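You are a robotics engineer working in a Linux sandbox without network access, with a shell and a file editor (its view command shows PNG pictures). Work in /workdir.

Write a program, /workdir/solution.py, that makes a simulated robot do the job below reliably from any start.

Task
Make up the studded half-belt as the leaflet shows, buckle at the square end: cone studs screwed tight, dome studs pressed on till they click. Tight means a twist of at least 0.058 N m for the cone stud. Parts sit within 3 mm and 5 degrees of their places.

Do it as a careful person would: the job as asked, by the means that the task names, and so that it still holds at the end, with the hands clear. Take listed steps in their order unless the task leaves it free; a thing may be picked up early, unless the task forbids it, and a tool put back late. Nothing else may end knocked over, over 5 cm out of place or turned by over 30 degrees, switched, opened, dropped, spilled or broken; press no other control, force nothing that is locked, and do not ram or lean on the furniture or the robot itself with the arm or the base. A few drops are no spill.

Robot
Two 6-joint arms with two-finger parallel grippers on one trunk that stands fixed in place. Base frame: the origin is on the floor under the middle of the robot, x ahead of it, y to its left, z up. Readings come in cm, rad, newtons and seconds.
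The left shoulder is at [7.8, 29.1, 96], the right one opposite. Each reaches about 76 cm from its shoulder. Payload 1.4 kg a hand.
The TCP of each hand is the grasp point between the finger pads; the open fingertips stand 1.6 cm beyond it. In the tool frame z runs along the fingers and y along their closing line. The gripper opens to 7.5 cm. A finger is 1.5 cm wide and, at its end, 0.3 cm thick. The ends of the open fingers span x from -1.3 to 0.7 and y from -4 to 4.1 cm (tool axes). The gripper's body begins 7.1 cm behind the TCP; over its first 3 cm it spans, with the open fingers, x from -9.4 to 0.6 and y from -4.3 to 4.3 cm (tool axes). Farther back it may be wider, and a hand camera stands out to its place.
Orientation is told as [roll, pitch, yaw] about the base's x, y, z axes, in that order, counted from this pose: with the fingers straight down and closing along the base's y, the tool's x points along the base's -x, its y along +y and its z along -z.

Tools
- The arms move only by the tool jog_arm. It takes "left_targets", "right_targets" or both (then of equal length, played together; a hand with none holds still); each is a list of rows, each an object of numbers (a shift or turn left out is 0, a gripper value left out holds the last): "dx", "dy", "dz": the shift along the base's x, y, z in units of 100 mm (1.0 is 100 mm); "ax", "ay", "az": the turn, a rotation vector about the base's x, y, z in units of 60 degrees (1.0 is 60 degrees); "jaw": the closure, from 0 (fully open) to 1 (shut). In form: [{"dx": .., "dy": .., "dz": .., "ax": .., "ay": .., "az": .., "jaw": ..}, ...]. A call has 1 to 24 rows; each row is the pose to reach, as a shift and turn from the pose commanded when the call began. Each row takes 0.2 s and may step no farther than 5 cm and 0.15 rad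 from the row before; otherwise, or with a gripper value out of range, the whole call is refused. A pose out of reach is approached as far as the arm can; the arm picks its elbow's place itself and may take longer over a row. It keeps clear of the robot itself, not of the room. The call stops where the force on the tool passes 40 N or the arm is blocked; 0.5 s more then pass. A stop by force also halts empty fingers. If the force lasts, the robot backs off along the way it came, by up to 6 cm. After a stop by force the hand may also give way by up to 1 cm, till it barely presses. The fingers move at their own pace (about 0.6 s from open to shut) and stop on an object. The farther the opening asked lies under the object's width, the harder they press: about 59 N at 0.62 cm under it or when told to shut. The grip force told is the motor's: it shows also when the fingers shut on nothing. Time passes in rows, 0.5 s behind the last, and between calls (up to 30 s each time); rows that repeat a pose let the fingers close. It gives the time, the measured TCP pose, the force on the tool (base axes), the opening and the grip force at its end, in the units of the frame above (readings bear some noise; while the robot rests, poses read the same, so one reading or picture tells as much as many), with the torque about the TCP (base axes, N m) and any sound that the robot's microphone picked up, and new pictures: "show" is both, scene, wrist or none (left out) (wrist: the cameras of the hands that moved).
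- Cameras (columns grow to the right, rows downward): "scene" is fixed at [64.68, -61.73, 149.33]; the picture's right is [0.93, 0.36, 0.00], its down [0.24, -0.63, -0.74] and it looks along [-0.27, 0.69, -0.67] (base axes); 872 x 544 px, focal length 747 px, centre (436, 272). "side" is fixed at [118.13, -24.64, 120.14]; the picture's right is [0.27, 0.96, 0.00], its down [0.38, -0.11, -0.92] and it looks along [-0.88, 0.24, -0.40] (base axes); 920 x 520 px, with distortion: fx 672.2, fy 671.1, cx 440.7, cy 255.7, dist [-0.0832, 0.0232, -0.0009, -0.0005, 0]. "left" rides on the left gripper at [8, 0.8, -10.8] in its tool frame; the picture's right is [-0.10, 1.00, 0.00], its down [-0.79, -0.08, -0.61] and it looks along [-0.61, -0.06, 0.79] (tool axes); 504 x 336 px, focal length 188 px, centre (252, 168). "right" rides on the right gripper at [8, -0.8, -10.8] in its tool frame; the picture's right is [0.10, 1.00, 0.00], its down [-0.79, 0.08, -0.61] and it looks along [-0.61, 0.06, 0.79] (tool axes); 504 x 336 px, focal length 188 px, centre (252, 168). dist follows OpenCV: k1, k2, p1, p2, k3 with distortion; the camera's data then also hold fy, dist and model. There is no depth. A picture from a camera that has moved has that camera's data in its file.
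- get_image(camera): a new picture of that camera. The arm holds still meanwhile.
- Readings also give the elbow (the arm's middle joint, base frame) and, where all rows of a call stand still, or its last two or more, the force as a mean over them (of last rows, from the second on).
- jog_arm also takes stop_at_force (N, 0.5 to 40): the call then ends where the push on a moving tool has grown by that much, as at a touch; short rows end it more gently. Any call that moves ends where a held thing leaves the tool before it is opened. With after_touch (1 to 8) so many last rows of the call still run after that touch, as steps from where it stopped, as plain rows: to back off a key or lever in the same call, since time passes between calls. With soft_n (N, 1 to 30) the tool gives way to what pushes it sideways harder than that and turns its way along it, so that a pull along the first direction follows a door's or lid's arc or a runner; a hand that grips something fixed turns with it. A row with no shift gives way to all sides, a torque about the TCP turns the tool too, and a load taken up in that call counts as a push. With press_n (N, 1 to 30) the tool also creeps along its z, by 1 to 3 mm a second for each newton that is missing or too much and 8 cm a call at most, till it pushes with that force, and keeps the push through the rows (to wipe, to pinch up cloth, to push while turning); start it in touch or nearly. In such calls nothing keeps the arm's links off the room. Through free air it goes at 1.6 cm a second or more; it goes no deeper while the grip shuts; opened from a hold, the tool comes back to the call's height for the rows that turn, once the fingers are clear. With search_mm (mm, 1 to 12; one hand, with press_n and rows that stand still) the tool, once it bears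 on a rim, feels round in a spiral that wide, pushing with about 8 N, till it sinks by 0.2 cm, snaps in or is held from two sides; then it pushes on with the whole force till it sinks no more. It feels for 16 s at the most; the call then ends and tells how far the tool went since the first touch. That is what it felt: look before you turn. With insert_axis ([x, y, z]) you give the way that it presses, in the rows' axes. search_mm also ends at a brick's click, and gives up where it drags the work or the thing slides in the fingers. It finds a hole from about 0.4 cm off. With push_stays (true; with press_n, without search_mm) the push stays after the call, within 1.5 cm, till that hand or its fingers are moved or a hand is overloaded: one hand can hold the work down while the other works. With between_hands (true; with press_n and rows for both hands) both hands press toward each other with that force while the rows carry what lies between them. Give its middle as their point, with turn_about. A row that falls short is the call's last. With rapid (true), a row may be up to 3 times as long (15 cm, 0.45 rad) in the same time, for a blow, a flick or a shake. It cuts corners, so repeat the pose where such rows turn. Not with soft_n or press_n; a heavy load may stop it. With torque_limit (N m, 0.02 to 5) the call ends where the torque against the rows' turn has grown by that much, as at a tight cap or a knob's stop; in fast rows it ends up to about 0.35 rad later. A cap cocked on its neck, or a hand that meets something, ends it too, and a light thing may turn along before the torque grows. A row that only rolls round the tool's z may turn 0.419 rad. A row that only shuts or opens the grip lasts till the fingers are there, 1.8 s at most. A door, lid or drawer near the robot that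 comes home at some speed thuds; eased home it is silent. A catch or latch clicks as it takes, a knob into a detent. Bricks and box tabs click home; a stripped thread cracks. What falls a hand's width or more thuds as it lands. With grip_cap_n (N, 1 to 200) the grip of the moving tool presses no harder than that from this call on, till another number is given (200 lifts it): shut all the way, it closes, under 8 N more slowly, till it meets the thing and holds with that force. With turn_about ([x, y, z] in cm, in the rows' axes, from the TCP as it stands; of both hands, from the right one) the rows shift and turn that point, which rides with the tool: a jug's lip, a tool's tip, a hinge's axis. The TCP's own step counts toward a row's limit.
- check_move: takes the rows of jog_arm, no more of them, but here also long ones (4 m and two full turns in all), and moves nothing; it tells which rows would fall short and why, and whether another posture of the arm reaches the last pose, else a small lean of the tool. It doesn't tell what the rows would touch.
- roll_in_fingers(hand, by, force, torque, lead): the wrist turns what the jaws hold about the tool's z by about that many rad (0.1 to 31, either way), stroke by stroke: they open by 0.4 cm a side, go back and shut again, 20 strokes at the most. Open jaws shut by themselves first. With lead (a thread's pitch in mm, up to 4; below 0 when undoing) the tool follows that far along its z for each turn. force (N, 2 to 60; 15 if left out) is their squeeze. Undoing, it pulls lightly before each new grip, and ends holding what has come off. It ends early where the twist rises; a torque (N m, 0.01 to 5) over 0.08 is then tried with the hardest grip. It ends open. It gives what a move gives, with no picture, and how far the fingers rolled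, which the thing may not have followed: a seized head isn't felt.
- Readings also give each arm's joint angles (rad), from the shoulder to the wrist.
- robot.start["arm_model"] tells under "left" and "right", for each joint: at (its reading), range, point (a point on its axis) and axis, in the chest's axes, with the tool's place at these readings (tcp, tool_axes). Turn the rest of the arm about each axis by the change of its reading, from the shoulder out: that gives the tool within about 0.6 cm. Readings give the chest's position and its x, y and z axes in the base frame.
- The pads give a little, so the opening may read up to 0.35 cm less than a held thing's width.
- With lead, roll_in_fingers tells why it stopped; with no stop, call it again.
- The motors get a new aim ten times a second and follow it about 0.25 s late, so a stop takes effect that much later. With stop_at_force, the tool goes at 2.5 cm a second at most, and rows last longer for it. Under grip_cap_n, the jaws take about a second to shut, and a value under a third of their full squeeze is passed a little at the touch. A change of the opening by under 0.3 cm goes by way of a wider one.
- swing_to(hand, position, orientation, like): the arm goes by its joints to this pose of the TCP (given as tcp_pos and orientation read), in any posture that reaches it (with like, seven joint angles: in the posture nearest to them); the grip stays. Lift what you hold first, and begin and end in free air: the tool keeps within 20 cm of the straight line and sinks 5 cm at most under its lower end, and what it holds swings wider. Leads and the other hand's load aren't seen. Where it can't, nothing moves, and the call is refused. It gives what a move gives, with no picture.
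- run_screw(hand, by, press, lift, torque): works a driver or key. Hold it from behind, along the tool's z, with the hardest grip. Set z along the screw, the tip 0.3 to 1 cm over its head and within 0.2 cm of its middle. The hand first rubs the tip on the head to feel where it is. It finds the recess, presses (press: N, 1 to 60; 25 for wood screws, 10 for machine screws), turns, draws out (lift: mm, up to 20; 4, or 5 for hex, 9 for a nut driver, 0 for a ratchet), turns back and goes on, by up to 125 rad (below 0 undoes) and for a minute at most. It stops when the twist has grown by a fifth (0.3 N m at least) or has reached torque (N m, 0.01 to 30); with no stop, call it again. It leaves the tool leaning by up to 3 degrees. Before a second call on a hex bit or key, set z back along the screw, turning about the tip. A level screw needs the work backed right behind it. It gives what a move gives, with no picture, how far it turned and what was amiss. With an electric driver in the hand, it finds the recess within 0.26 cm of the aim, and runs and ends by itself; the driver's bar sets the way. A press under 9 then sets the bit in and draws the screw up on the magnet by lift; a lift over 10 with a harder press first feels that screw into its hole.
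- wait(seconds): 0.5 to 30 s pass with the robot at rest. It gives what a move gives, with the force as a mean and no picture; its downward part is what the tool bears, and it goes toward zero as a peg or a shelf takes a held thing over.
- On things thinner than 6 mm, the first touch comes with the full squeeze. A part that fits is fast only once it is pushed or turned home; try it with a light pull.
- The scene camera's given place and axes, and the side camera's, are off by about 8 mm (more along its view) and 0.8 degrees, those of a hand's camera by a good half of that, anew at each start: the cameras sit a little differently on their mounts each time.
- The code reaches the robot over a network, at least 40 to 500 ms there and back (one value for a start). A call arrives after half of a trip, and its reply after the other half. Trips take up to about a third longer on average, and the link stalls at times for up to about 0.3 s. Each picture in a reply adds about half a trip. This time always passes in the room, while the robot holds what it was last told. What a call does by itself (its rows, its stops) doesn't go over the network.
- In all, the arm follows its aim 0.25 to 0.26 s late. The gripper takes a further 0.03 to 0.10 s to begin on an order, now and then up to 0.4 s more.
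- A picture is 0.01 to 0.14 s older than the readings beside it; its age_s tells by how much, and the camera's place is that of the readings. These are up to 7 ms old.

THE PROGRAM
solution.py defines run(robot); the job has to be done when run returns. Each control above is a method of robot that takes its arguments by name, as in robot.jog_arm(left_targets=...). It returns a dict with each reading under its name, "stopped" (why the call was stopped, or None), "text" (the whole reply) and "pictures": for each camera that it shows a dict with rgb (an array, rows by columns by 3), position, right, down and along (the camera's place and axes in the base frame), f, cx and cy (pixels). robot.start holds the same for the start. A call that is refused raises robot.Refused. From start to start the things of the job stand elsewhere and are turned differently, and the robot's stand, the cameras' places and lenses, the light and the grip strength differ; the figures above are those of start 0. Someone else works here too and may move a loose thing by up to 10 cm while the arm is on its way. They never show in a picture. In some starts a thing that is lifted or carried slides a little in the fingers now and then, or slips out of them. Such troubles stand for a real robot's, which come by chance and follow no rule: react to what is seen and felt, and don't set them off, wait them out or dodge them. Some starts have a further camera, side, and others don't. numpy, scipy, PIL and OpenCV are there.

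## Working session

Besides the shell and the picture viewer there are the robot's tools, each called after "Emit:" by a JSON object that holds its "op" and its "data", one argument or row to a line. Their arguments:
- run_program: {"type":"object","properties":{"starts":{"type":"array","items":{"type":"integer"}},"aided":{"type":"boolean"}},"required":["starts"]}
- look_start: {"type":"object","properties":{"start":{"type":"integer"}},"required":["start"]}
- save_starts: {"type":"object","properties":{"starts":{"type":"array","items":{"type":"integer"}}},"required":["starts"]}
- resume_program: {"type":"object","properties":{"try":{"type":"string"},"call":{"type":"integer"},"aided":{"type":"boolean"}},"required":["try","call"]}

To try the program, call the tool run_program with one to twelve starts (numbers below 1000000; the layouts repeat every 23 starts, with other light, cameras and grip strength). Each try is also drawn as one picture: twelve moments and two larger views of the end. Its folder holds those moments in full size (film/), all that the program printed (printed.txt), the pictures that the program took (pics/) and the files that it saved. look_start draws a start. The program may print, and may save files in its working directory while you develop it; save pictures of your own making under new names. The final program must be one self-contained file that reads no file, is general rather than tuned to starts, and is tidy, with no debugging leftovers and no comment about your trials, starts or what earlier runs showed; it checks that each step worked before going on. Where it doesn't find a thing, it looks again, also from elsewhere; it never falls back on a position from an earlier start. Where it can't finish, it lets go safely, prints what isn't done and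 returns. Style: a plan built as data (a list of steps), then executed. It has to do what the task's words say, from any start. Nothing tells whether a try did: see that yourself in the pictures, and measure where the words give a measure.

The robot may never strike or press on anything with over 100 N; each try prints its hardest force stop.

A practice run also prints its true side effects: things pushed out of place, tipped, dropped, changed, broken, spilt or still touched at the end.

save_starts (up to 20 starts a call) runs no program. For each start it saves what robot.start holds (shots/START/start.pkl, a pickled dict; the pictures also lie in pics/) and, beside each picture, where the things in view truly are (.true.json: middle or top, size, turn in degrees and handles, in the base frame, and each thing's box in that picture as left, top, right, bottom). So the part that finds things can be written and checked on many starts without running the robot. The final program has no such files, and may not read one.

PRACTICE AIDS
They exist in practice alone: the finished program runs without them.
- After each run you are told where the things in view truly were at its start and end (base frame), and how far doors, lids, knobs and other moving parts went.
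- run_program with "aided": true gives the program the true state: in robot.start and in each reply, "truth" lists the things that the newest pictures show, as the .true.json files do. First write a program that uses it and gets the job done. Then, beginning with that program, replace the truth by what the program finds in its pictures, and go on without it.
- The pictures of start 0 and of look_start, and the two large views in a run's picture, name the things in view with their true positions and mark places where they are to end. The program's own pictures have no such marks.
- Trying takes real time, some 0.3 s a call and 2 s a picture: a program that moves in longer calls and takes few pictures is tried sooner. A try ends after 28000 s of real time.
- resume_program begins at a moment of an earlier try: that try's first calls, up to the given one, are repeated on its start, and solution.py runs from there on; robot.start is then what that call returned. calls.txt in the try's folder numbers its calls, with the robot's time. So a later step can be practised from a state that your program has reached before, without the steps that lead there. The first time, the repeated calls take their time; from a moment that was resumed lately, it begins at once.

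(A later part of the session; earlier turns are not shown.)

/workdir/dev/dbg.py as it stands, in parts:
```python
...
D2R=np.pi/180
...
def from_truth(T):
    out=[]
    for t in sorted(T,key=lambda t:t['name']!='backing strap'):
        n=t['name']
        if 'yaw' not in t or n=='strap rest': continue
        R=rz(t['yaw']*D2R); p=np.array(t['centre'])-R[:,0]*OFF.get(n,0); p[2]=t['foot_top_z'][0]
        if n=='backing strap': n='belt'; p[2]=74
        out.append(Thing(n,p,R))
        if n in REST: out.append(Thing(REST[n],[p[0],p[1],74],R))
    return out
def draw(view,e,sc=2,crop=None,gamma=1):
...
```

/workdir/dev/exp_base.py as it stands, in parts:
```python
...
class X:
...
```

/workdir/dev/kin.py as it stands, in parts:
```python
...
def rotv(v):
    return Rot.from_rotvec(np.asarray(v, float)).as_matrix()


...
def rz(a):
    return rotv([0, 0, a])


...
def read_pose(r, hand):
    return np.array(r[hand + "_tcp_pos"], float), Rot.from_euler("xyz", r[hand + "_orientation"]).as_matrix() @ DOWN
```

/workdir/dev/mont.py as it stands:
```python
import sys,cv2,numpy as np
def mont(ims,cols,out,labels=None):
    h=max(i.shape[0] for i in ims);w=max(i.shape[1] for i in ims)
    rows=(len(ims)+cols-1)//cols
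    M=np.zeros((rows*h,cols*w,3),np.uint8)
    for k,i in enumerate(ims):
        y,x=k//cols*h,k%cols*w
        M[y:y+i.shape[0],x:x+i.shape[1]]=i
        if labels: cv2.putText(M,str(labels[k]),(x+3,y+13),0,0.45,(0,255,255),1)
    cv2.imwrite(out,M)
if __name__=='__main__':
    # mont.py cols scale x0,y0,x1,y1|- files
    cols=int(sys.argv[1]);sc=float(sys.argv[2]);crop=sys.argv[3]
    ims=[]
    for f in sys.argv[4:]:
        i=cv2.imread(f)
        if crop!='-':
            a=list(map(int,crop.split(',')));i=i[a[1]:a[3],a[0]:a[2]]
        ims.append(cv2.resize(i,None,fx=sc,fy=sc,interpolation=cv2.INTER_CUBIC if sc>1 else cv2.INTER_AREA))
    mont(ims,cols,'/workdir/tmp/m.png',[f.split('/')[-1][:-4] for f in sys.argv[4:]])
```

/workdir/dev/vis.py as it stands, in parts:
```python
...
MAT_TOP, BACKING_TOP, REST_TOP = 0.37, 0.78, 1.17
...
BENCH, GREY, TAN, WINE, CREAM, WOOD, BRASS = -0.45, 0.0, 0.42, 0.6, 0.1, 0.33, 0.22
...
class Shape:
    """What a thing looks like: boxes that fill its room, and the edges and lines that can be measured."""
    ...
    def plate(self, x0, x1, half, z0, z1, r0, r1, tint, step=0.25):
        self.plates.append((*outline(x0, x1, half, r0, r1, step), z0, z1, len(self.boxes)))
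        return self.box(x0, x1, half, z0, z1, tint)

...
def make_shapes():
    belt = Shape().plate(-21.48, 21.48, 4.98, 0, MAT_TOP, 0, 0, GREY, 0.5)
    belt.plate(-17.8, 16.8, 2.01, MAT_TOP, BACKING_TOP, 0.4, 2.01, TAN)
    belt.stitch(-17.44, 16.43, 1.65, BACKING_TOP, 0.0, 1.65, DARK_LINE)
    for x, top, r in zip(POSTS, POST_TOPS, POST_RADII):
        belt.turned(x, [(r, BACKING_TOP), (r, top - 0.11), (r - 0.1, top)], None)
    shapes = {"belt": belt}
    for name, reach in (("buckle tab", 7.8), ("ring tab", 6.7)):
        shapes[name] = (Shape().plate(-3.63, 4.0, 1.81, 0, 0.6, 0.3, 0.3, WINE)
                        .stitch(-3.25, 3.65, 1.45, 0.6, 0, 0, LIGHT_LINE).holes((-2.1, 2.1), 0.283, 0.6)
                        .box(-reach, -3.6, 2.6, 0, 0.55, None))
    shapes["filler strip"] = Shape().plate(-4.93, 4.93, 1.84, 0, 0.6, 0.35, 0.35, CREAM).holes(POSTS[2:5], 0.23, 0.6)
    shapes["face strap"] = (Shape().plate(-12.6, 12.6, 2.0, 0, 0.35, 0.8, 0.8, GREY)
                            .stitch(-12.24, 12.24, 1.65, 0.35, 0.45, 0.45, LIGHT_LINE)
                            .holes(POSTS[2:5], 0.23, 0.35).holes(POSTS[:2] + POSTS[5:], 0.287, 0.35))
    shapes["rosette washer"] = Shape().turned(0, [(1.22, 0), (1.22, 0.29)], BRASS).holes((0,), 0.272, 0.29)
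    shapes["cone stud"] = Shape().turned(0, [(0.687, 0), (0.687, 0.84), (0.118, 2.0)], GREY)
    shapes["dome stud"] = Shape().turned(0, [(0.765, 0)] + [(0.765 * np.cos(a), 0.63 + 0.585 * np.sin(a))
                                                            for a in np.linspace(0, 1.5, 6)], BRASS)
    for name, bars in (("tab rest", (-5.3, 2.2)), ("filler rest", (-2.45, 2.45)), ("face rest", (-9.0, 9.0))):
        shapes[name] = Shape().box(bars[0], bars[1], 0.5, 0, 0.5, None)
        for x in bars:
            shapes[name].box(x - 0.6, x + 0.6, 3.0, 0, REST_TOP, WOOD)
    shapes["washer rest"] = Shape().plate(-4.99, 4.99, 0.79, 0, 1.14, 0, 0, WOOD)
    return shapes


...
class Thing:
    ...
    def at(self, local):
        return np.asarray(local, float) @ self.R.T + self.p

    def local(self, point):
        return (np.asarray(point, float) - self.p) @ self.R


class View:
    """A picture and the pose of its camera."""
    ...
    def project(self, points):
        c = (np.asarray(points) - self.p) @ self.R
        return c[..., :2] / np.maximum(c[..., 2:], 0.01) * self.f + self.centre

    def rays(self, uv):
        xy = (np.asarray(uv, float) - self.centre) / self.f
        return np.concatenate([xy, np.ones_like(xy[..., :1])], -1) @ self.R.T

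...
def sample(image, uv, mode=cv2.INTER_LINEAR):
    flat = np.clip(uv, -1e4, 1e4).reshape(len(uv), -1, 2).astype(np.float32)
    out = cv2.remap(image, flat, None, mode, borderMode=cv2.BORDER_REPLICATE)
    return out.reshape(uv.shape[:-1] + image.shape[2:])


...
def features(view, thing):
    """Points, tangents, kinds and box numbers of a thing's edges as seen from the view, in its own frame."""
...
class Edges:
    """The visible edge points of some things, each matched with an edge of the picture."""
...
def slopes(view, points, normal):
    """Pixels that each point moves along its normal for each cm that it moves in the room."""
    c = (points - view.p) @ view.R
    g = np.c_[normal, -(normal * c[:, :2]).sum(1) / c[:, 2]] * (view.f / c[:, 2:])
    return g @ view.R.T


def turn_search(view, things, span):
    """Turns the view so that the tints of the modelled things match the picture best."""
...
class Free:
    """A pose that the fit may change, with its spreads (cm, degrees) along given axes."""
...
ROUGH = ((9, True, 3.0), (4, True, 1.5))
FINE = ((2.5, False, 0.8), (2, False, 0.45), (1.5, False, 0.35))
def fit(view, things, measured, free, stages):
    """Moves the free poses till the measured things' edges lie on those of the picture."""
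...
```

```bash
cd /workdir; d=$(ls -d runs/*start0 | tail -1); echo $d; cat $d/out.txt; python3 dev/mont.py 8 0.4 0,0,504,260 $(ls $d/pics/*_{left,right}.png | grep -v 000_)
```

```text
runs/006_start0
above 10 [-13.796   3.486   3.7  ] [-0.5, 0.0, 1.7] 0.0 45.4 
touch -20 11 [-13.951   3.429   2.53 ] [-3.6, 0.9, 2.1] 0.0 44.9 stopped in row 7 (left hand): the force on the tool changed by as much as was asked; the commanded pose now lies on the row's line, as far along as the tool got
hold 12 [-13.937   3.444   2.52 ] [-4.1, 1.3, 1.4] 0.0 45.1 
above 15 [-10.175   3.571   3.56 ] [-0.1, -0.6, 1.9] 0.0 45.5 
touch 0 16 [-10.133   3.585   1.98 ] [-0.2, -0.4, 1.2] 0.0 45.4 stopped in row 8 (left hand): the force on the tool changed by as much as was asked; the commanded pose now lies on the row's line, as far along as the tool got
hold 17 [-10.14    3.606   1.98 ] [2.7, -1.4, 2.2] 0.0 45.3 
above 20 [-2.079  3.564  3.62 ] [0.7, 0.7, 2.2] 0.0 45.7 
touch 20 21 [-1.959  3.528  1.87 ] [-5.0, 0.9, 1.3] 0.0 45.4 stopped in row 9 (left hand): the force on the tool changed by as much as was asked; the commanded pose now lies on the row's line, as far along as the tool got
hold 22 [-1.945  3.528  1.87 ] [-3.3, 0.5, 0.4] 0.0 45.0 
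above 25 [0.007 3.599 3.42 ] [0.6, 0.5, 1.0] 0.0 45.2 
touch 35 26 [-0.014  3.479  1.64 ] [-0.9, -0.1, 2.1] 0.0 45.4 stopped in row 9 (left hand): the force on the tool changed by as much as was asked; the commanded pose now lies on the row's line, as far along as the tool got
hold 27 [0.042 3.521 1.65 ] [-3.7, 0.6, 1.7] 0.0 45.2 
above 30 [2.036 3.536 3.52 ] [-2.3, -0.8, 3.2] 0.0 45.6 
touch 45 31 [2.065 3.465 1.45 ] [-3.1, 1.2, 1.4] 0.0 45.3 stopped in row 9 (left hand): the force on the tool changed by as much as was asked; the commanded pose now lies on the row's line, as far along as the tool got
hold 32 [2.206 3.507 1.53 ] [-2.8, 0.3, 1.5] 0.0 45.0 
above 35 [1.973 3.514 6.1  ] [0.3, -0.4, 3.1] 0.0 45.3 
touch 52 36 [1.98  3.479 1.25 ] [-1.3, 0.2, -0.6] 0.0 45.3 stopped in row 19 (left hand): the force on the tool changed by as much as was asked; the commanded pose now lies on the row's line, as far along as the tool got
hold 37 [1.923 3.521 1.25 ] [0.8, -0.8, 1.3] 0.0 45.6 
above 40 [1.945 3.585 5.9  ] [0.3, 0.4, 2.3] 0.0 45.5 
touch 58 41 [1.923 3.507 2.21 ] [2.2, -1.4, 2.6] 0.0 45.2 stopped in row 15 (left hand): the force on the tool changed by as much as was asked; the commanded pose now lies on the row's line, as far along as the tool got
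hold 42 [1.923 3.536 2.2  ] [-2.3, 0.5, 3.5] 0.0 45.3 
above 45 [2.036 3.493 5.92 ] [-1.3, 0.1, 2.1] 0.0 45.8 
touch 64 46 [2.015 3.613 3.8  ] [-2.9, 0.4, 7.5] 0.0 45.2 stopped in row 9 (left hand): the force on the tool changed by as much as was asked; the commanded pose now lies on the row's line, as far along as the tool got
hold 47 [2.015 3.613 3.81 ] [-3.1, 0.7, 7.4] 0.0 45.3 
touch 55 [-13.873  -0.184   2.03 ] [1.6, -0.3, 1.0] 6.4 0.0 stopped in row 20 (left hand): the force on the tool changed by as much as was asked; the commanded pose now lies on the row's line, as far along as the tool got
grip 56 [-13.895  -0.148   2.04 ] [-0.9, 0.0, 0.9] 3.96 21.7 
side 3 57 [-13.852  -0.276   2.04 ] [3.7, 0.5, 1.3] 3.96 21.8 
side 6 58 [-13.866  -0.375   2.03 ] [4.6, -1.3, 3.4] 3.96 21.9 
side 9 59 [-13.838  -0.601   2.07 ] [4.0, -0.9, 0.8] 3.96 21.7 
side 12 60 [-13.831  -0.806   2.09 ] [4.8, 0.8, 2.2] 3.96 21.5 
rest 65 [ -0.672 -10.204   1.94 ] [-0.4, -0.1, 1.3] 0.0 0.1 
rest 66 [-0.686 -9.129  1.82 ] [-3.3, 1.2, 0.4] 0.0 0.0 
rest 67 [-0.693 -8.754  1.82 ] [0.3, -2.0, 0.1] 0.0 0.1 
rest 68 [-0.728 -8.379  1.83 ] [-3.3, 1.7, 0.3] 0.0 0.0 
rest 69 [-0.714 -7.927  1.86 ] [-3.5, 2.4, 0.7] 0.0 0.0 
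```

View /workdir/tmp/m.png

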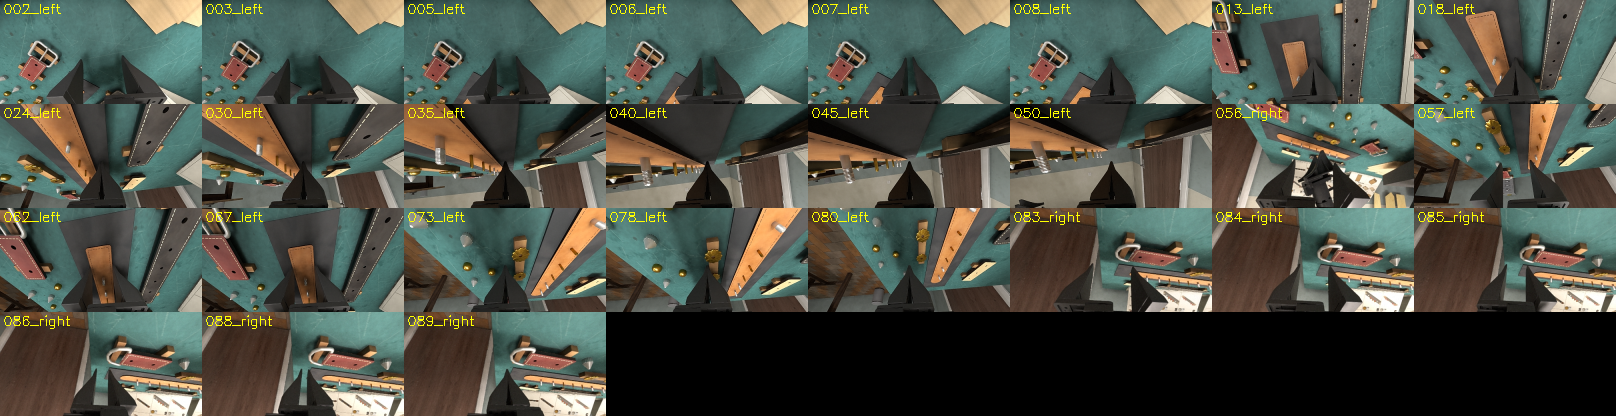

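```bash
cd /workdir
python3 - <<'E'
import cv2,sys,numpy as np
sys.path.insert(0,'dev')
from mont import mont
def g(n,a,b,c,d,s):
    im=cv2.resize((255*(cv2.imread(f'runs/006_start0/pics/{n}.png')[b:d,a:c]/255.)**.5).astype('uint8'),None,fx=s,fy=s,interpolation=cv2.INTER_CUBIC)
    for x in range((a+19)//20*20,c,20): cv2.putText(im,str(x),(int((x-a)*s),10),0,.35,(0,0,255)); cv2.line(im,(int((x-a)*s),0),(int((x-a)*s),15),(0,0,255))
    for y in range((b+19)//20*20,d,20): cv2.putText(im,str(y),(0,int((y-b)*s)),0,.35,(0,0,255)); cv2.line(im,(0,int((y-b)*s)),(25,int((y-b)*s)),(0,0,255))
    return im
mont([g('002_left',100,125,430,310,2.4),g('006_left',100,125,430,310,2.4),g('008_left',100,125,430,310,2.4),g('056_right',170,95,368,206,4)],2,'tmp/m.png')
E
```

```text
(no output)
```

View /workdir/tmp/m.png

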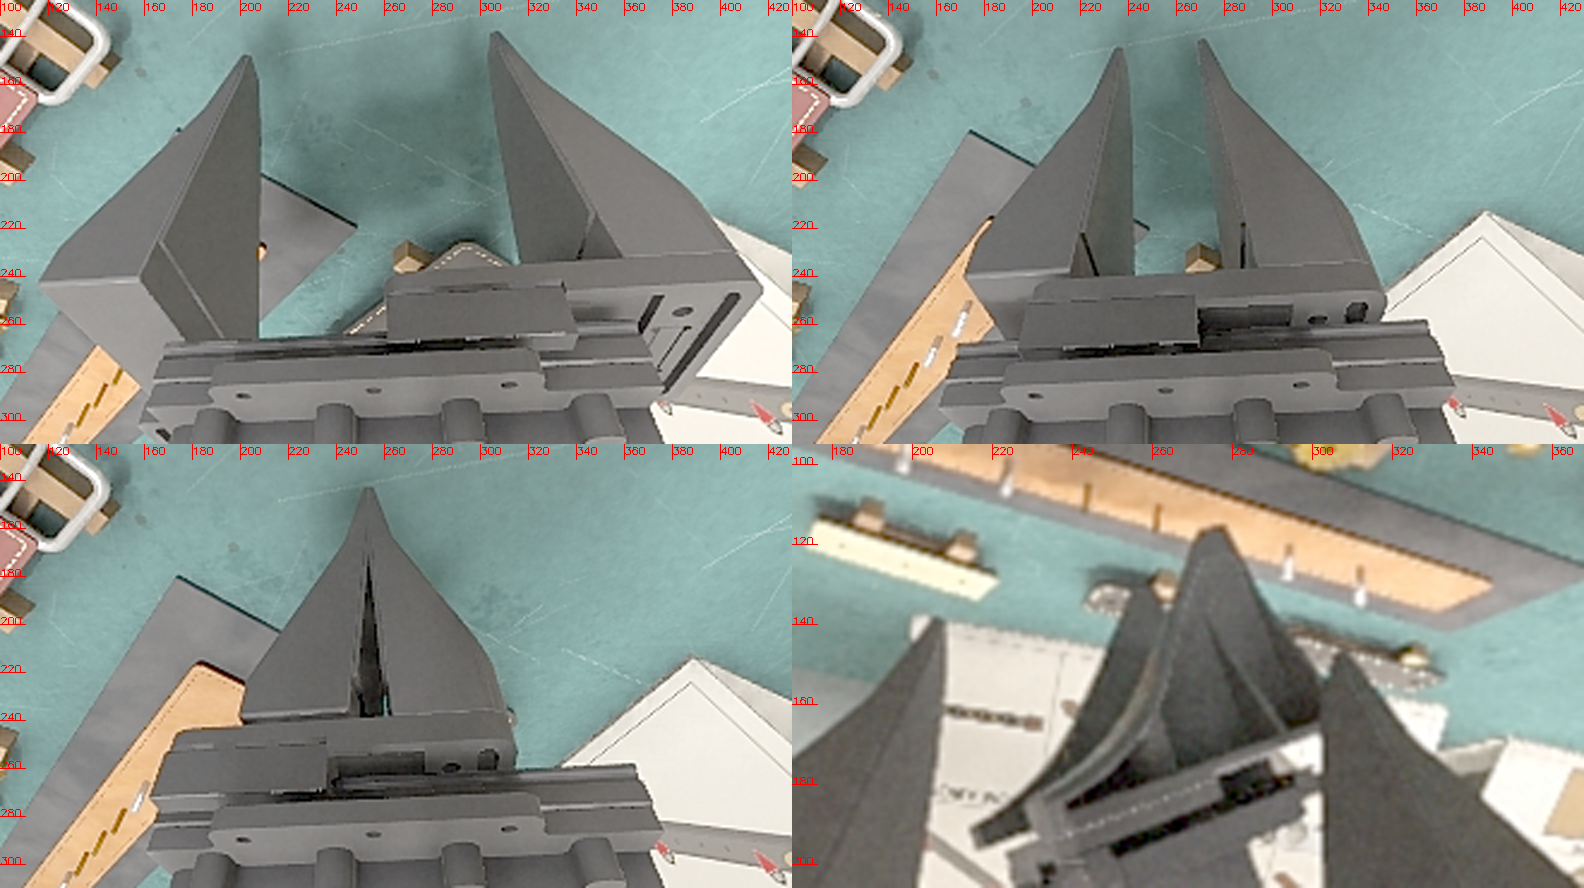

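```bash
cd /workdir/dev; cat > fing.py <<'E'
from dbg import *
import vis
log=pickle.load(open('../runs/006_start0/log.pkl','rb'))
log4=pickle.load(open('../runs/004_start0/log.pkl','rb'))
log5=pickle.load(open('../runs/005_start0/log.pkl','rb'))
def mount(h):
    p=np.array([8,.8 if h=='left' else -.8,-10.8]); a=np.array([0,0,-.4])-p; a/=np.linalg.norm(a); r=np.cross(a,[0,0,1.]); r/=np.linalg.norm(r); return p,np.c_[r,np.cross(a,r),a]
starts=[pickle.load(open(f'../shots/{i}/start.pkl','rb')) for i in range(23)]
for h in ('left','right'):
    M=[]
    for r in starts:
        p,R=read_pose(r,h); v=View(r['pictures'][h]); M.append(np.c_[(v.p-p)@R,R.T@v.R])
    print(np.mean(M,0).T.ravel(),mount(h)[1].T.ravel())
def tv(r,h):
    v=View(r['pictures'][h]); v.p,v.R=mount(h); v.w=r[h+'_grip_width']; return v
v=tv(log[2][2],'left')
def tri(a,b,s):
    d1,d2=v.rays(np.array(a)-.5),v.rays(np.array(b)-.5); t=np.linalg.lstsq(np.c_[d1,-d2],[0,s*3.755,0],rcond=None)[0]; return v.p+t[1]*d2
for a,b,s in [((201.3,148.3),(251.3,143.5),-1),((189.6,168.3),(245,165),-1),((123.8,229.2),(204.2,225),-1),((116.7,242.9),(200.5,240.5),-1),((158.3,240.4),(246,239),-1),((307.9,138.3),(256.3,143.2),1),((325.4,158.3),(264.6,165),1),((384.6,200.4),(300.8,210.4),1),((407.5,229.6),(312,237),1)]: print(tri(a,b,s))
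for a,s in [((207.5,158.3),-1),((208,200),-1),((207.5,265.8),-1),((303.3,147.9),1),((310,190),1),((317,235.4),1)]:
    d=v.rays(np.array(a)-.5); print(v.p+d*(s*3.755+tri((201.3,148.3),(251.3,143.5),-1)[1]+.2-v.p[1])/d[1])
E
python3 fing.py
```

```text
[  7.97    0.797 -10.882  -0.097   0.995  -0.     -0.787  -0.077  -0.612  -0.609  -0.059   0.791] [-0.1    0.995  0.    -0.787 -0.079 -0.612 -0.609 -0.061  0.791]
[  7.984  -0.765 -10.792   0.098   0.995  -0.     -0.787   0.077  -0.612  -0.609   0.06    0.791] [ 0.1    0.995 -0.    -0.787  0.079 -0.612 -0.609  0.061  0.791]
[1.036 0.052 1.201]
[ 0.644 -0.401 -0.853]
[ 1.136 -2.023 -5.746]
[ 0.96  -2.096 -6.388]
[ 1.042 -0.143 -6.487]
[0.989 0.417 1.262]
[ 0.904  0.885 -1.37 ]
[ 1.014  2.349 -5.184]
[ 0.879  2.548 -6.463]
[-0.002 -3.503  1.296]
[-2.067 -3.503 -1.189]
[-4.678 -3.503 -4.781]
[-0.056  4.007  1.714]
[-1.883  4.007 -1.08 ]
[-3.621  4.007 -3.625]
```

```bash
cd /workdir/dev; python3 - <<'E'
s=open('fing.py').read().split("v=tv(log[2][2]")[0].replace("    print(np.mean","    #print(np.mean")
s+='''
P=np.array([.6,.6,.18,.5,-.2,.85,-1.3,1.75,-3.8,-.1,-1.8,-3.8])
def finger(P,s):
    xf=lambda z:P[0]+(P[1]-P[0])*(1.6-z)/5.4
    V=np.array([[xf(P[8]),P[7],P[8]],[xf(P[6]),P[5],P[6]],[xf(P[4]),P[3],P[4]],[P[0],P[2],1.6],[P[0],0,1.6],[P[9],0,1.6],[P[10],0.03,-1],[P[11],0.1,-3.8]])*[1,s,1]
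    sh=Shape().box(0,0,0,0,0,GREY)
    for a,b,n in zip(V,V[1:],(20,8,14,3,6,18,20)):
        t=(np.arange(n)+1)/(n+1); sh.lines.append((a+t[:,None]*(b-a),np.tile((b-a)/np.linalg.norm(b-a),(n,1))*-s,CREASE,0))
    return sh
groups=[[tv(r,h)] for r in starts[1:] for h in ('left','right')]
groups.append([tv(r,'left') for n,k,r,t in log[2:8]]+[tv(r,'left') for n,k,r,t in log4 if 'left' in r.get('pictures',{})])
groups.append([tv(r,'right') for n,k,r,t in log[-6:]+log5 if 'right' in r.get('pictures',{})])
nom=[(g[0].p.copy(),g[0].R.copy()) for g in groups]; X=np.zeros((len(groups),6)); sig=np.r_[[.35]*3,[.006]*3]
def fingers(P,v):
    out=[]
    for s in (-1,1):
        t=Thing('belt',[0,s*v.w/2,0],np.eye(3)); t.shape=finger(P,s)
        if s*(s*v.w/2-v.p[1])<1.0: t.shape.lines=t.shape.lines[:4]
        out.append(t)
    return out
for it,(reach,wd) in enumerate([(12,5),(8,3),(5,2),(3,1),(2,.5),(2,.5),(2,.4),(2,.4)]):
    H=np.diag(np.where(np.isin(np.arange(12),(4,6,8)),1e9,10.));b=np.zeros(12);back=[];ms=[]
    for gi,g in enumerate(groups):
        A=np.diag(1/sig**2);B=np.zeros((6,12));c=-X[gi]/sig**2
        for v in g:
            v.p,v.R=nom[gi][0]+X[gi,:3],rotv(X[gi,3:])@nom[gi][1]
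            T=fingers(P,v); e=Edges(v,T,T,reach,False); e.miss=((e.found-e.uv)*e.normal).sum(1); v.e=e
            gr=slopes(v,e.point,e.normal); C=-np.c_[gr,np.cross(e.point-v.p,gr)]
            allp=lambda P:np.vstack([t.at(features(v,t)[0]) for t in fingers(P,v)])
            a0=allp(P); idx=np.linalg.norm(e.point[:,None]-a0,axis=2).argmin(1)
            J=np.array([((allp(P+1e-4*d)-a0)[idx]*gr).sum(1)*1e4 for d in np.eye(12)]).T
            w=e.weight/(1+(e.miss/wd)**2)**2/(2*wd)**2; ms.append(e.miss[e.weight>.5])
            A+=C.T@(C*w[:,None]);B+=C.T@(J*w[:,None]);c+=C.T@(w*e.miss);H+=J.T@(J*w[:,None]);b+=J.T@(w*e.miss)
        A=np.linalg.inv(A);H-=B.T@A@B;b-=B.T@A@c;back.append((A,B,c))
    d=np.linalg.solve(H,b);P+=d
    for gi,(A,B,c) in enumerate(back): X[gi]+=A@(c-B@d)
print(P,np.median(abs(np.concatenate(ms))));print(X.mean(0),X.std(0)); print(X[-2:], np.sqrt(np.diag(back[0][0])),np.sqrt(np.diag(back[-1][0])))
print((X[:,:3]@mount('left')[1]).std(0),abs(X).max(0))
pickle.dump({h:(groups[i][0].p,groups[i][0].R) for h,i in (('left',-2),('right',-1))},open('../tmp/mount0.pkl','wb'))
mont([draw(v,v.e,2,(120,120,400,240),.5) for v in groups[-2][:6:2]+groups[-1][:6:2]+[g[0] for g in groups[:6]]],3,'../tmp/m.png')
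'''
open('fing.py','w').write(s)
E
python3 fing.py
```

```text
[ 0.662  0.761  0.281  0.569 -0.2    0.781 -1.3    1.787 -3.8   -0.488 -2.574 -4.617] 0.1254443526039466
[ 0.001 -0.037  0.177  0.001  0.     0.   ] [0.279 0.157 0.296 0.003 0.002 0.002]
[[-0.189 -0.125  0.114  0.    -0.003  0.009]
 [-0.119 -0.42  -0.225 -0.003  0.     0.001]] [0.054 0.079 0.082 0.004 0.005 0.005] [0.012 0.017 0.013 0.001 0.001 0.001]
[0.157 0.228 0.337] [0.568 0.42  0.789 0.007 0.006 0.009]
```

View /workdir/tmp/m.png

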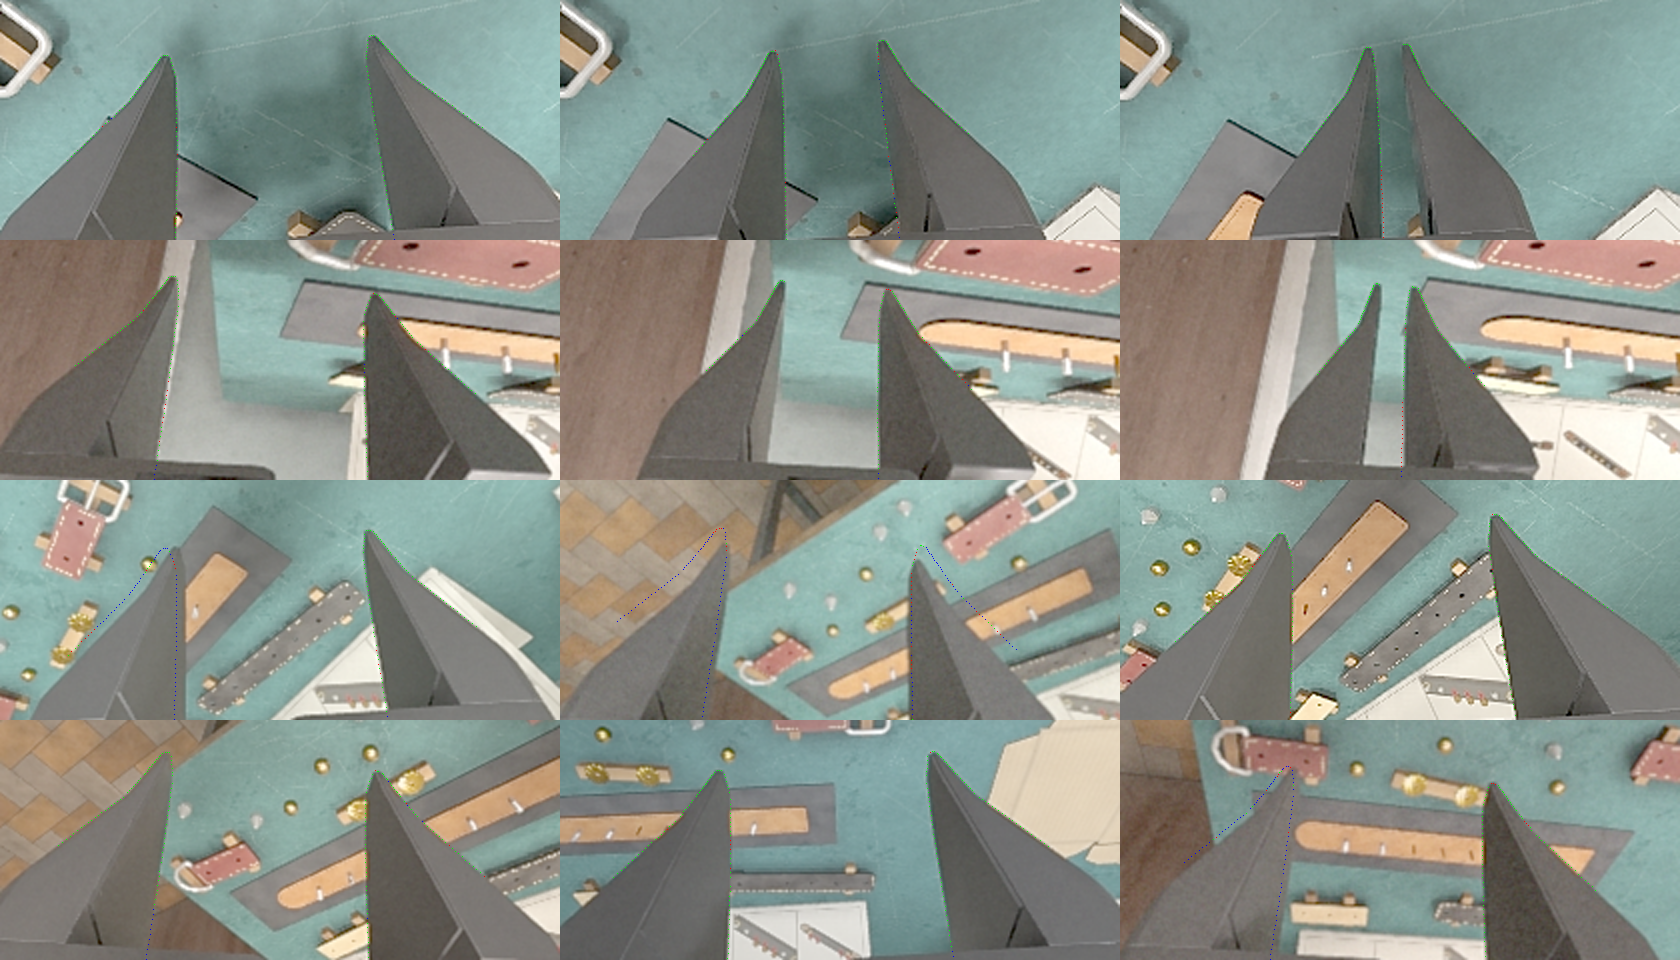

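```bash
cd /workdir/dev; python3 - <<'E'
s=open('vis.py').read()
s=s.replace('''    belt = Shape().plate(-21.48, 21.48, 4.98, 0, MAT_TOP, 0, 0, GREY, 0.5)
    belt.plate(''','''    belt = Shape().plate(''').replace('shapes = {"belt": belt}','shapes = {"belt": belt, "mat": Shape().plate(-21.48, 21.48, 4.98, 0, MAT_TOP, 0, 0, GREY, 0.5)}')
open('vis.py','w').write(s)
s=open('dbg.py').read()
s=s.replace("n='belt'; p[2]=74","n='belt'; p[2]=74; out.append(Thing('mat',p,R))")
open('dbg.py','w').write(s)
E
cat > t6.py <<'E'
from dbg import *
log=pickle.load(open('../runs/006_start0/log.pkl','rb'))
things=from_truth(log[0][2]['truth']); mp,mR=pickle.load(open('../tmp/mount0.pkl','rb'))['left']
for i in (11,16,21,26,31,56,60):
    r=log[i][2]; v=View(r['pictures']['left']); v.hidden[225:]=1; v.hidden[150:,200:300]=1
    v.R=rotv(np.array([0.3,-3,-2.3])*D2R)@v.R; v.p+=[-.1,-.3,-.6 if i==11 else -.35 if i in (16,56,60) else .1]
    fr=[Free(v,.3,1),Free(things[1],[.3,.3,0],[0,0,2])]
    e=fit(v,things,things,fr[:1+(i>50)],ROUGH+ROUGH[1:]+FINE+FINE)
    R=v.R@mR.T; p=v.p-R@mp
    print(i,(abs(e.miss)<.5).mean().round(2),'pitch',np.arcsin(-R[2,0])/D2R,'tip z',(p+R@[.66,0,1.6])[2]-74.37,(p+R@[-.49,0,1.6])[2]-74.37,p-read_pose(r,'left')[0],things[1].p,things[1].yaw/D2R)
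E
python3 t6.py
```

```text
11 0.58 pitch -17.890542156262743 tip z 0.34733423014340303 -0.005945233308338516 [ 0.203 -0.366 -0.494] [49.454  9.246 74.   ] -45.00000000000001
16 0.84 pitch 1.669604206293026 tip z 0.08862802855587404 0.12213439032250051 [ 0.138 -0.287  0.096] [49.454  9.246 74.   ] -45.00000000000001
21 0.83 pitch 21.651084199281197 tip z 0.14678252152590687 0.5710789123510978 [ 0.12  -0.089  0.376] [49.454  9.246 74.   ] -45.00000000000001
26 0.81 pitch 36.45886697036433 tip z 0.1225763525258401 0.8059587226205309 [-0.062 -0.154  0.529] [49.454  9.246 74.   ] -45.00000000000001
31 0.77 pitch 46.306276832542004 tip z 0.16132383557234675 0.9928230885803515 [-0.173 -0.104  0.662] [49.454  9.246 74.   ] -45.00000000000001
56 0.87 pitch 2.284824806068428 tip z 0.12543553637898697 0.1712827558883987 [ 0.144 -0.316  0.08 ] [49.424  9.166 74.   ] -44.28295175635503
60 0.88 pitch 2.28347595652057 tip z 0.17597761646575805 0.2217977843403247 [ 0.25  -0.117  0.08 ] [49.126  8.854 74.   ] -44.41148049580953
```

```bash
cd /workdir/dev
cat > t7.py <<'E'
from dbg import *
def all_truth(i):
    th={}
    for f in glob.glob(f'/workdir/shots/{i}/pics/*.true.json'):
        for t in json.load(open(f))['things']: th[(t['name'],tuple(t['centre']))]=t
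    return list(th.values())
def colours(v):
    s=np.log(cv2.GaussianBlur(v.rgb,(0,0),.7)+6); return np.dstack([s[...,0]-s[...,1],s[...,1]-s[...,2],s[...,1]])
G=np.stack(np.meshgrid(np.arange(10,95,.25),np.arange(-55,55,.25),indexing='ij'),-1)
ims=[];stats={}
for i in range(23):
    v=View(pickle.load(open(f'../shots/{i}/start.pkl','rb'))['pictures']['scene']); C=colours(v)
    o=sample(C,v.project(np.dstack([G,G[...,0]*0+74.6])))[::2,::2,0]
    best=(-1,)
    K=np.stack(np.meshgrid(np.arange(-18,18.1,.5),np.arange(-18,18.1,.5),indexing='ij'),-1)
    for a in np.radians(np.arange(-135,45,3)):
        L=abs(K@rz(a)[:2,:2]); t=np.where((L[...,0]<17)&(L[...,1]<7.5),np.where(L[...,1]<2,.42,np.where(L[...,1]<5,0,-.34)),0).astype('f')
        m=cv2.matchTemplate(o,t,cv2.TM_CCOEFF); k=np.unravel_index(m.argmax(),m.shape)
        if m[k]>best[0]: best=(m[k],a,G[2*k[0]+72,2*k[1]+72])
    mat=Thing('mat',[*best[2],74],rz(best[1])); belt=Thing('belt',mat.p,mat.R); T=[mat,belt]
    fr=[Free(v,[.8,.8,2],.6,v.R),Free(mat,[3,3,0],[0,0,5]),Free(belt,[3,3,0],[0,0,5])]
    e=fit(v,T,T,fr,ROUGH[:1]*2+ROUGH+FINE)
    oth=[t for t in from_truth(all_truth(i)) if t.kind not in('mat','belt')]
    v2=View(pickle.load(open(f'../shots/{i}/start.pkl','rb'))['pictures']['scene']); v2.p,v2.R=v.p.copy(),v.R.copy()
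    turn_search(v2,[Thing('mat',mat.p-[0,0,0],mat.R)]+oth,2*D2R)
    e2=fit(v2,oth,oth,[Free(v2,[.8,.8,2],.6,v.R)],ROUGH[:1]+ROUGH+FINE)
    p0=mat.p.copy();y0=mat.yaw
    e3=fit(v2,T+oth,T+oth,[Free(mat,[3,3,0],[0,0,5]),Free(belt,[3,3,0],[0,0,5])],ROUGH[:1]*3+ROUGH+FINE)
    print(i,(abs(e.miss)<.5).mean().round(2),(abs(e2.miss)<.5).mean().round(2),mat.p[:2],round(mat.yaw/D2R,1),'err',(p0-mat.p)[:2],round((y0-mat.yaw)/D2R,1),mat.local(belt.p)[:2])
    pickle.dump((T+oth,v2.p,v2.R),open(f'../tmp/world{i}.pkl','wb'))
    o=sample(v2.rgb,v2.project(mat.at(np.stack(np.meshgrid(np.arange(-35,35,.25),np.arange(26,-28,-.25),[0]),-1)[:,:,0])))
    ims.append(o[...,::-1].astype('uint8'))
    bench=np.median(sample(C,v2.project(mat.at([[x,y,0] for x in range(-20,20) for y in (-6.5,6.5,-15)]))),0); stats.setdefault('bench',[]).append(bench)
    pts={'mat':[0,3.5,.4],'belt':[-14,0,.8],'buckle tab':[0,0,.6],'ring tab':[0,0,.6],'filler strip':[1.7,0,.6],'face strap':[1.7,0,.35],'rosette washer':[0,0,.3],'cone stud':[0,0,.8],'dome stud':[0,0,.6],'washer rest':[0,0,1.15]}
    for t in T+oth:
        if t.kind in pts: stats.setdefault(t.kind,[]).append(sample(C,v2.project(t.at(pts[t.kind]+np.array([[x,y,0] for x in (-.4,0,.4) for y in (-.4,0,.4)])*(2 if 'ros' in t.kind else 1)))).mean(0)-bench)
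for k,s in stats.items(): print(k,np.mean(s,0),np.std(s,0),np.min(s,0),np.max(s,0))
mont(ims,6,'../tmp/m.png',range(23))
E
python3 t7.py
```

```text
0 0.79 0.69 [47.623  7.29 ] -45.0 err [0.373 0.96 ] 1.1 [-0.143 -0.555]
1 0.81 0.74 [56.585 -4.979] -45.0 err [-0.006 -0.366] 0.1 [-0.018  0.034]
2 0.95 0.69 [53.08  -1.443] -45.0 err [-0.476  0.161] 0.2 [-0.008 -0.008]
3 0.93 0.76 [51.489 -3.537] -90.0 err [-0.479 -0.005] 0.3 [-0.003  0.007]
4 0.98 0.77 [49.525  9.167] -44.9 err [0.533 0.57 ] -0.1 [-0.058  0.009]
5 0.96 0.73 [48.572 -3.512] -90.1 err [1.007 1.699] 1.1 [-0.377 -0.065]
6 0.94 0.73 [53.065  5.63 ] -45.0 err [ 0.03  -0.723] -0.2 [-0.01  0.  ]
7 0.89 0.75 [51.193  7.455] -44.8 err [0.66  0.478] 0.4 [-0.774  0.044]
8 0.96 0.71 [46.     5.643] -45.0 err [0.306 0.16 ] -0.5 [-0.037  0.   ]
9 0.84 0.7 [53.039 -1.44 ] -45.0 err [-0.699 -0.149] -0.1 [0.027 0.034]
10 0.96 0.8 [45.987  5.647] -45.0 err [-0.569 -0.706] -0.0 [0.02  0.001]
11 0.81 0.76 [53.059  5.618] -44.9 err [-1.047 -0.008] 0.1 [0.004 0.022]
12 0.96 0.72 [51.535 -3.516] -90.1 err [1.237 0.688] -0.1 [ 0.    -0.067]
13 0.97 0.76 [53.054 -1.407] -44.9 err [-0.781  0.581] 0.3 [-0.015  0.   ]
14 0.9 0.7 [53.05  -1.421] -45.1 err [ 0.204 -1.219] 0.1 [-0.006 -0.001]
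15 0.79 0.66 [53.054  5.651] -45.0 err [-0.856  1.465] 0.2 [-0.043  0.027]
16 0.79 0.77 [46.501 -8.258] -89.9 err [0.638 0.569] -0.4 [0.273 0.025]
17 0.8 0.73 [56.383 -4.8  ] -45.0 err [-0.628  1.403] 0.2 [0.254 0.018]
18 0.77 0.7 [56.613 -4.974] -44.9 err [-0.708 -0.541] 0.2 [-0.004  0.02 ]
19 0.88 0.75 [53.046  5.661] -45.0 err [-0.486  1.106] 0.3 [0.032 0.01 ]
20 0.78 0.75 [53.039 -1.419] -45.0 err [-0.695  0.571] -0.3 [0.029 0.021]
21 0.79 0.74 [56.569  2.085] -44.9 err [-1.338  0.179] 0.4 [0.045 0.027]
22 0.86 0.62 [51.048 10.758] -45.0 err [0.744 0.877] 0.3 [0.087 1.338]
bench [-0.327  0.067  4.768] [0.105 0.034 0.123] [-0.434 -0.     4.54 ] [0.062 0.136 4.969]
mat [ 0.402  0.024 -0.315] [0.065 0.146 0.236] [ 0.343 -0.039 -0.509] [0.682 0.449 0.359]
belt [0.672 0.374 0.024] [0.206 0.155 0.236] [ 0.02  -0.025 -0.585] [0.799 0.467 0.383]
buckle tab [ 0.871  0.034 -0.363] [0.109 0.012 0.201] [ 0.534  0.002 -0.865] [0.975 0.054 0.028]
ring tab [ 0.742  0.016 -0.119] [0.136 0.012 0.173] [ 0.308 -0.002 -0.394] [0.925 0.041 0.172]
filler strip [0.47  0.259 0.575] [0.09  0.025 0.07 ] [0.154 0.205 0.482] [0.565 0.31  0.832]
face strap [ 0.408  0.022 -0.394] [0.089 0.01  0.126] [ 0.065 -0.004 -0.665] [ 0.467  0.043 -0.147]
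rosette washer [0.497 0.577 0.268] [0.103 0.082 0.114] [0.121 0.407 0.035] [0.609 0.725 0.484]
cone stud [0.29  0.021 0.011] [0.098 0.011 0.104] [-0.091  0.003 -0.328] [0.381 0.061 0.284]
dome stud [ 0.49   0.759 -0.019] [0.093 0.084 0.077] [ 0.111  0.607 -0.25 ] [0.595 1.003 0.26 ]
washer rest [0.567 0.316 0.363] [0.106 0.017 0.083] [0.237 0.288 0.194] [0.649 0.346 0.53 ]
```

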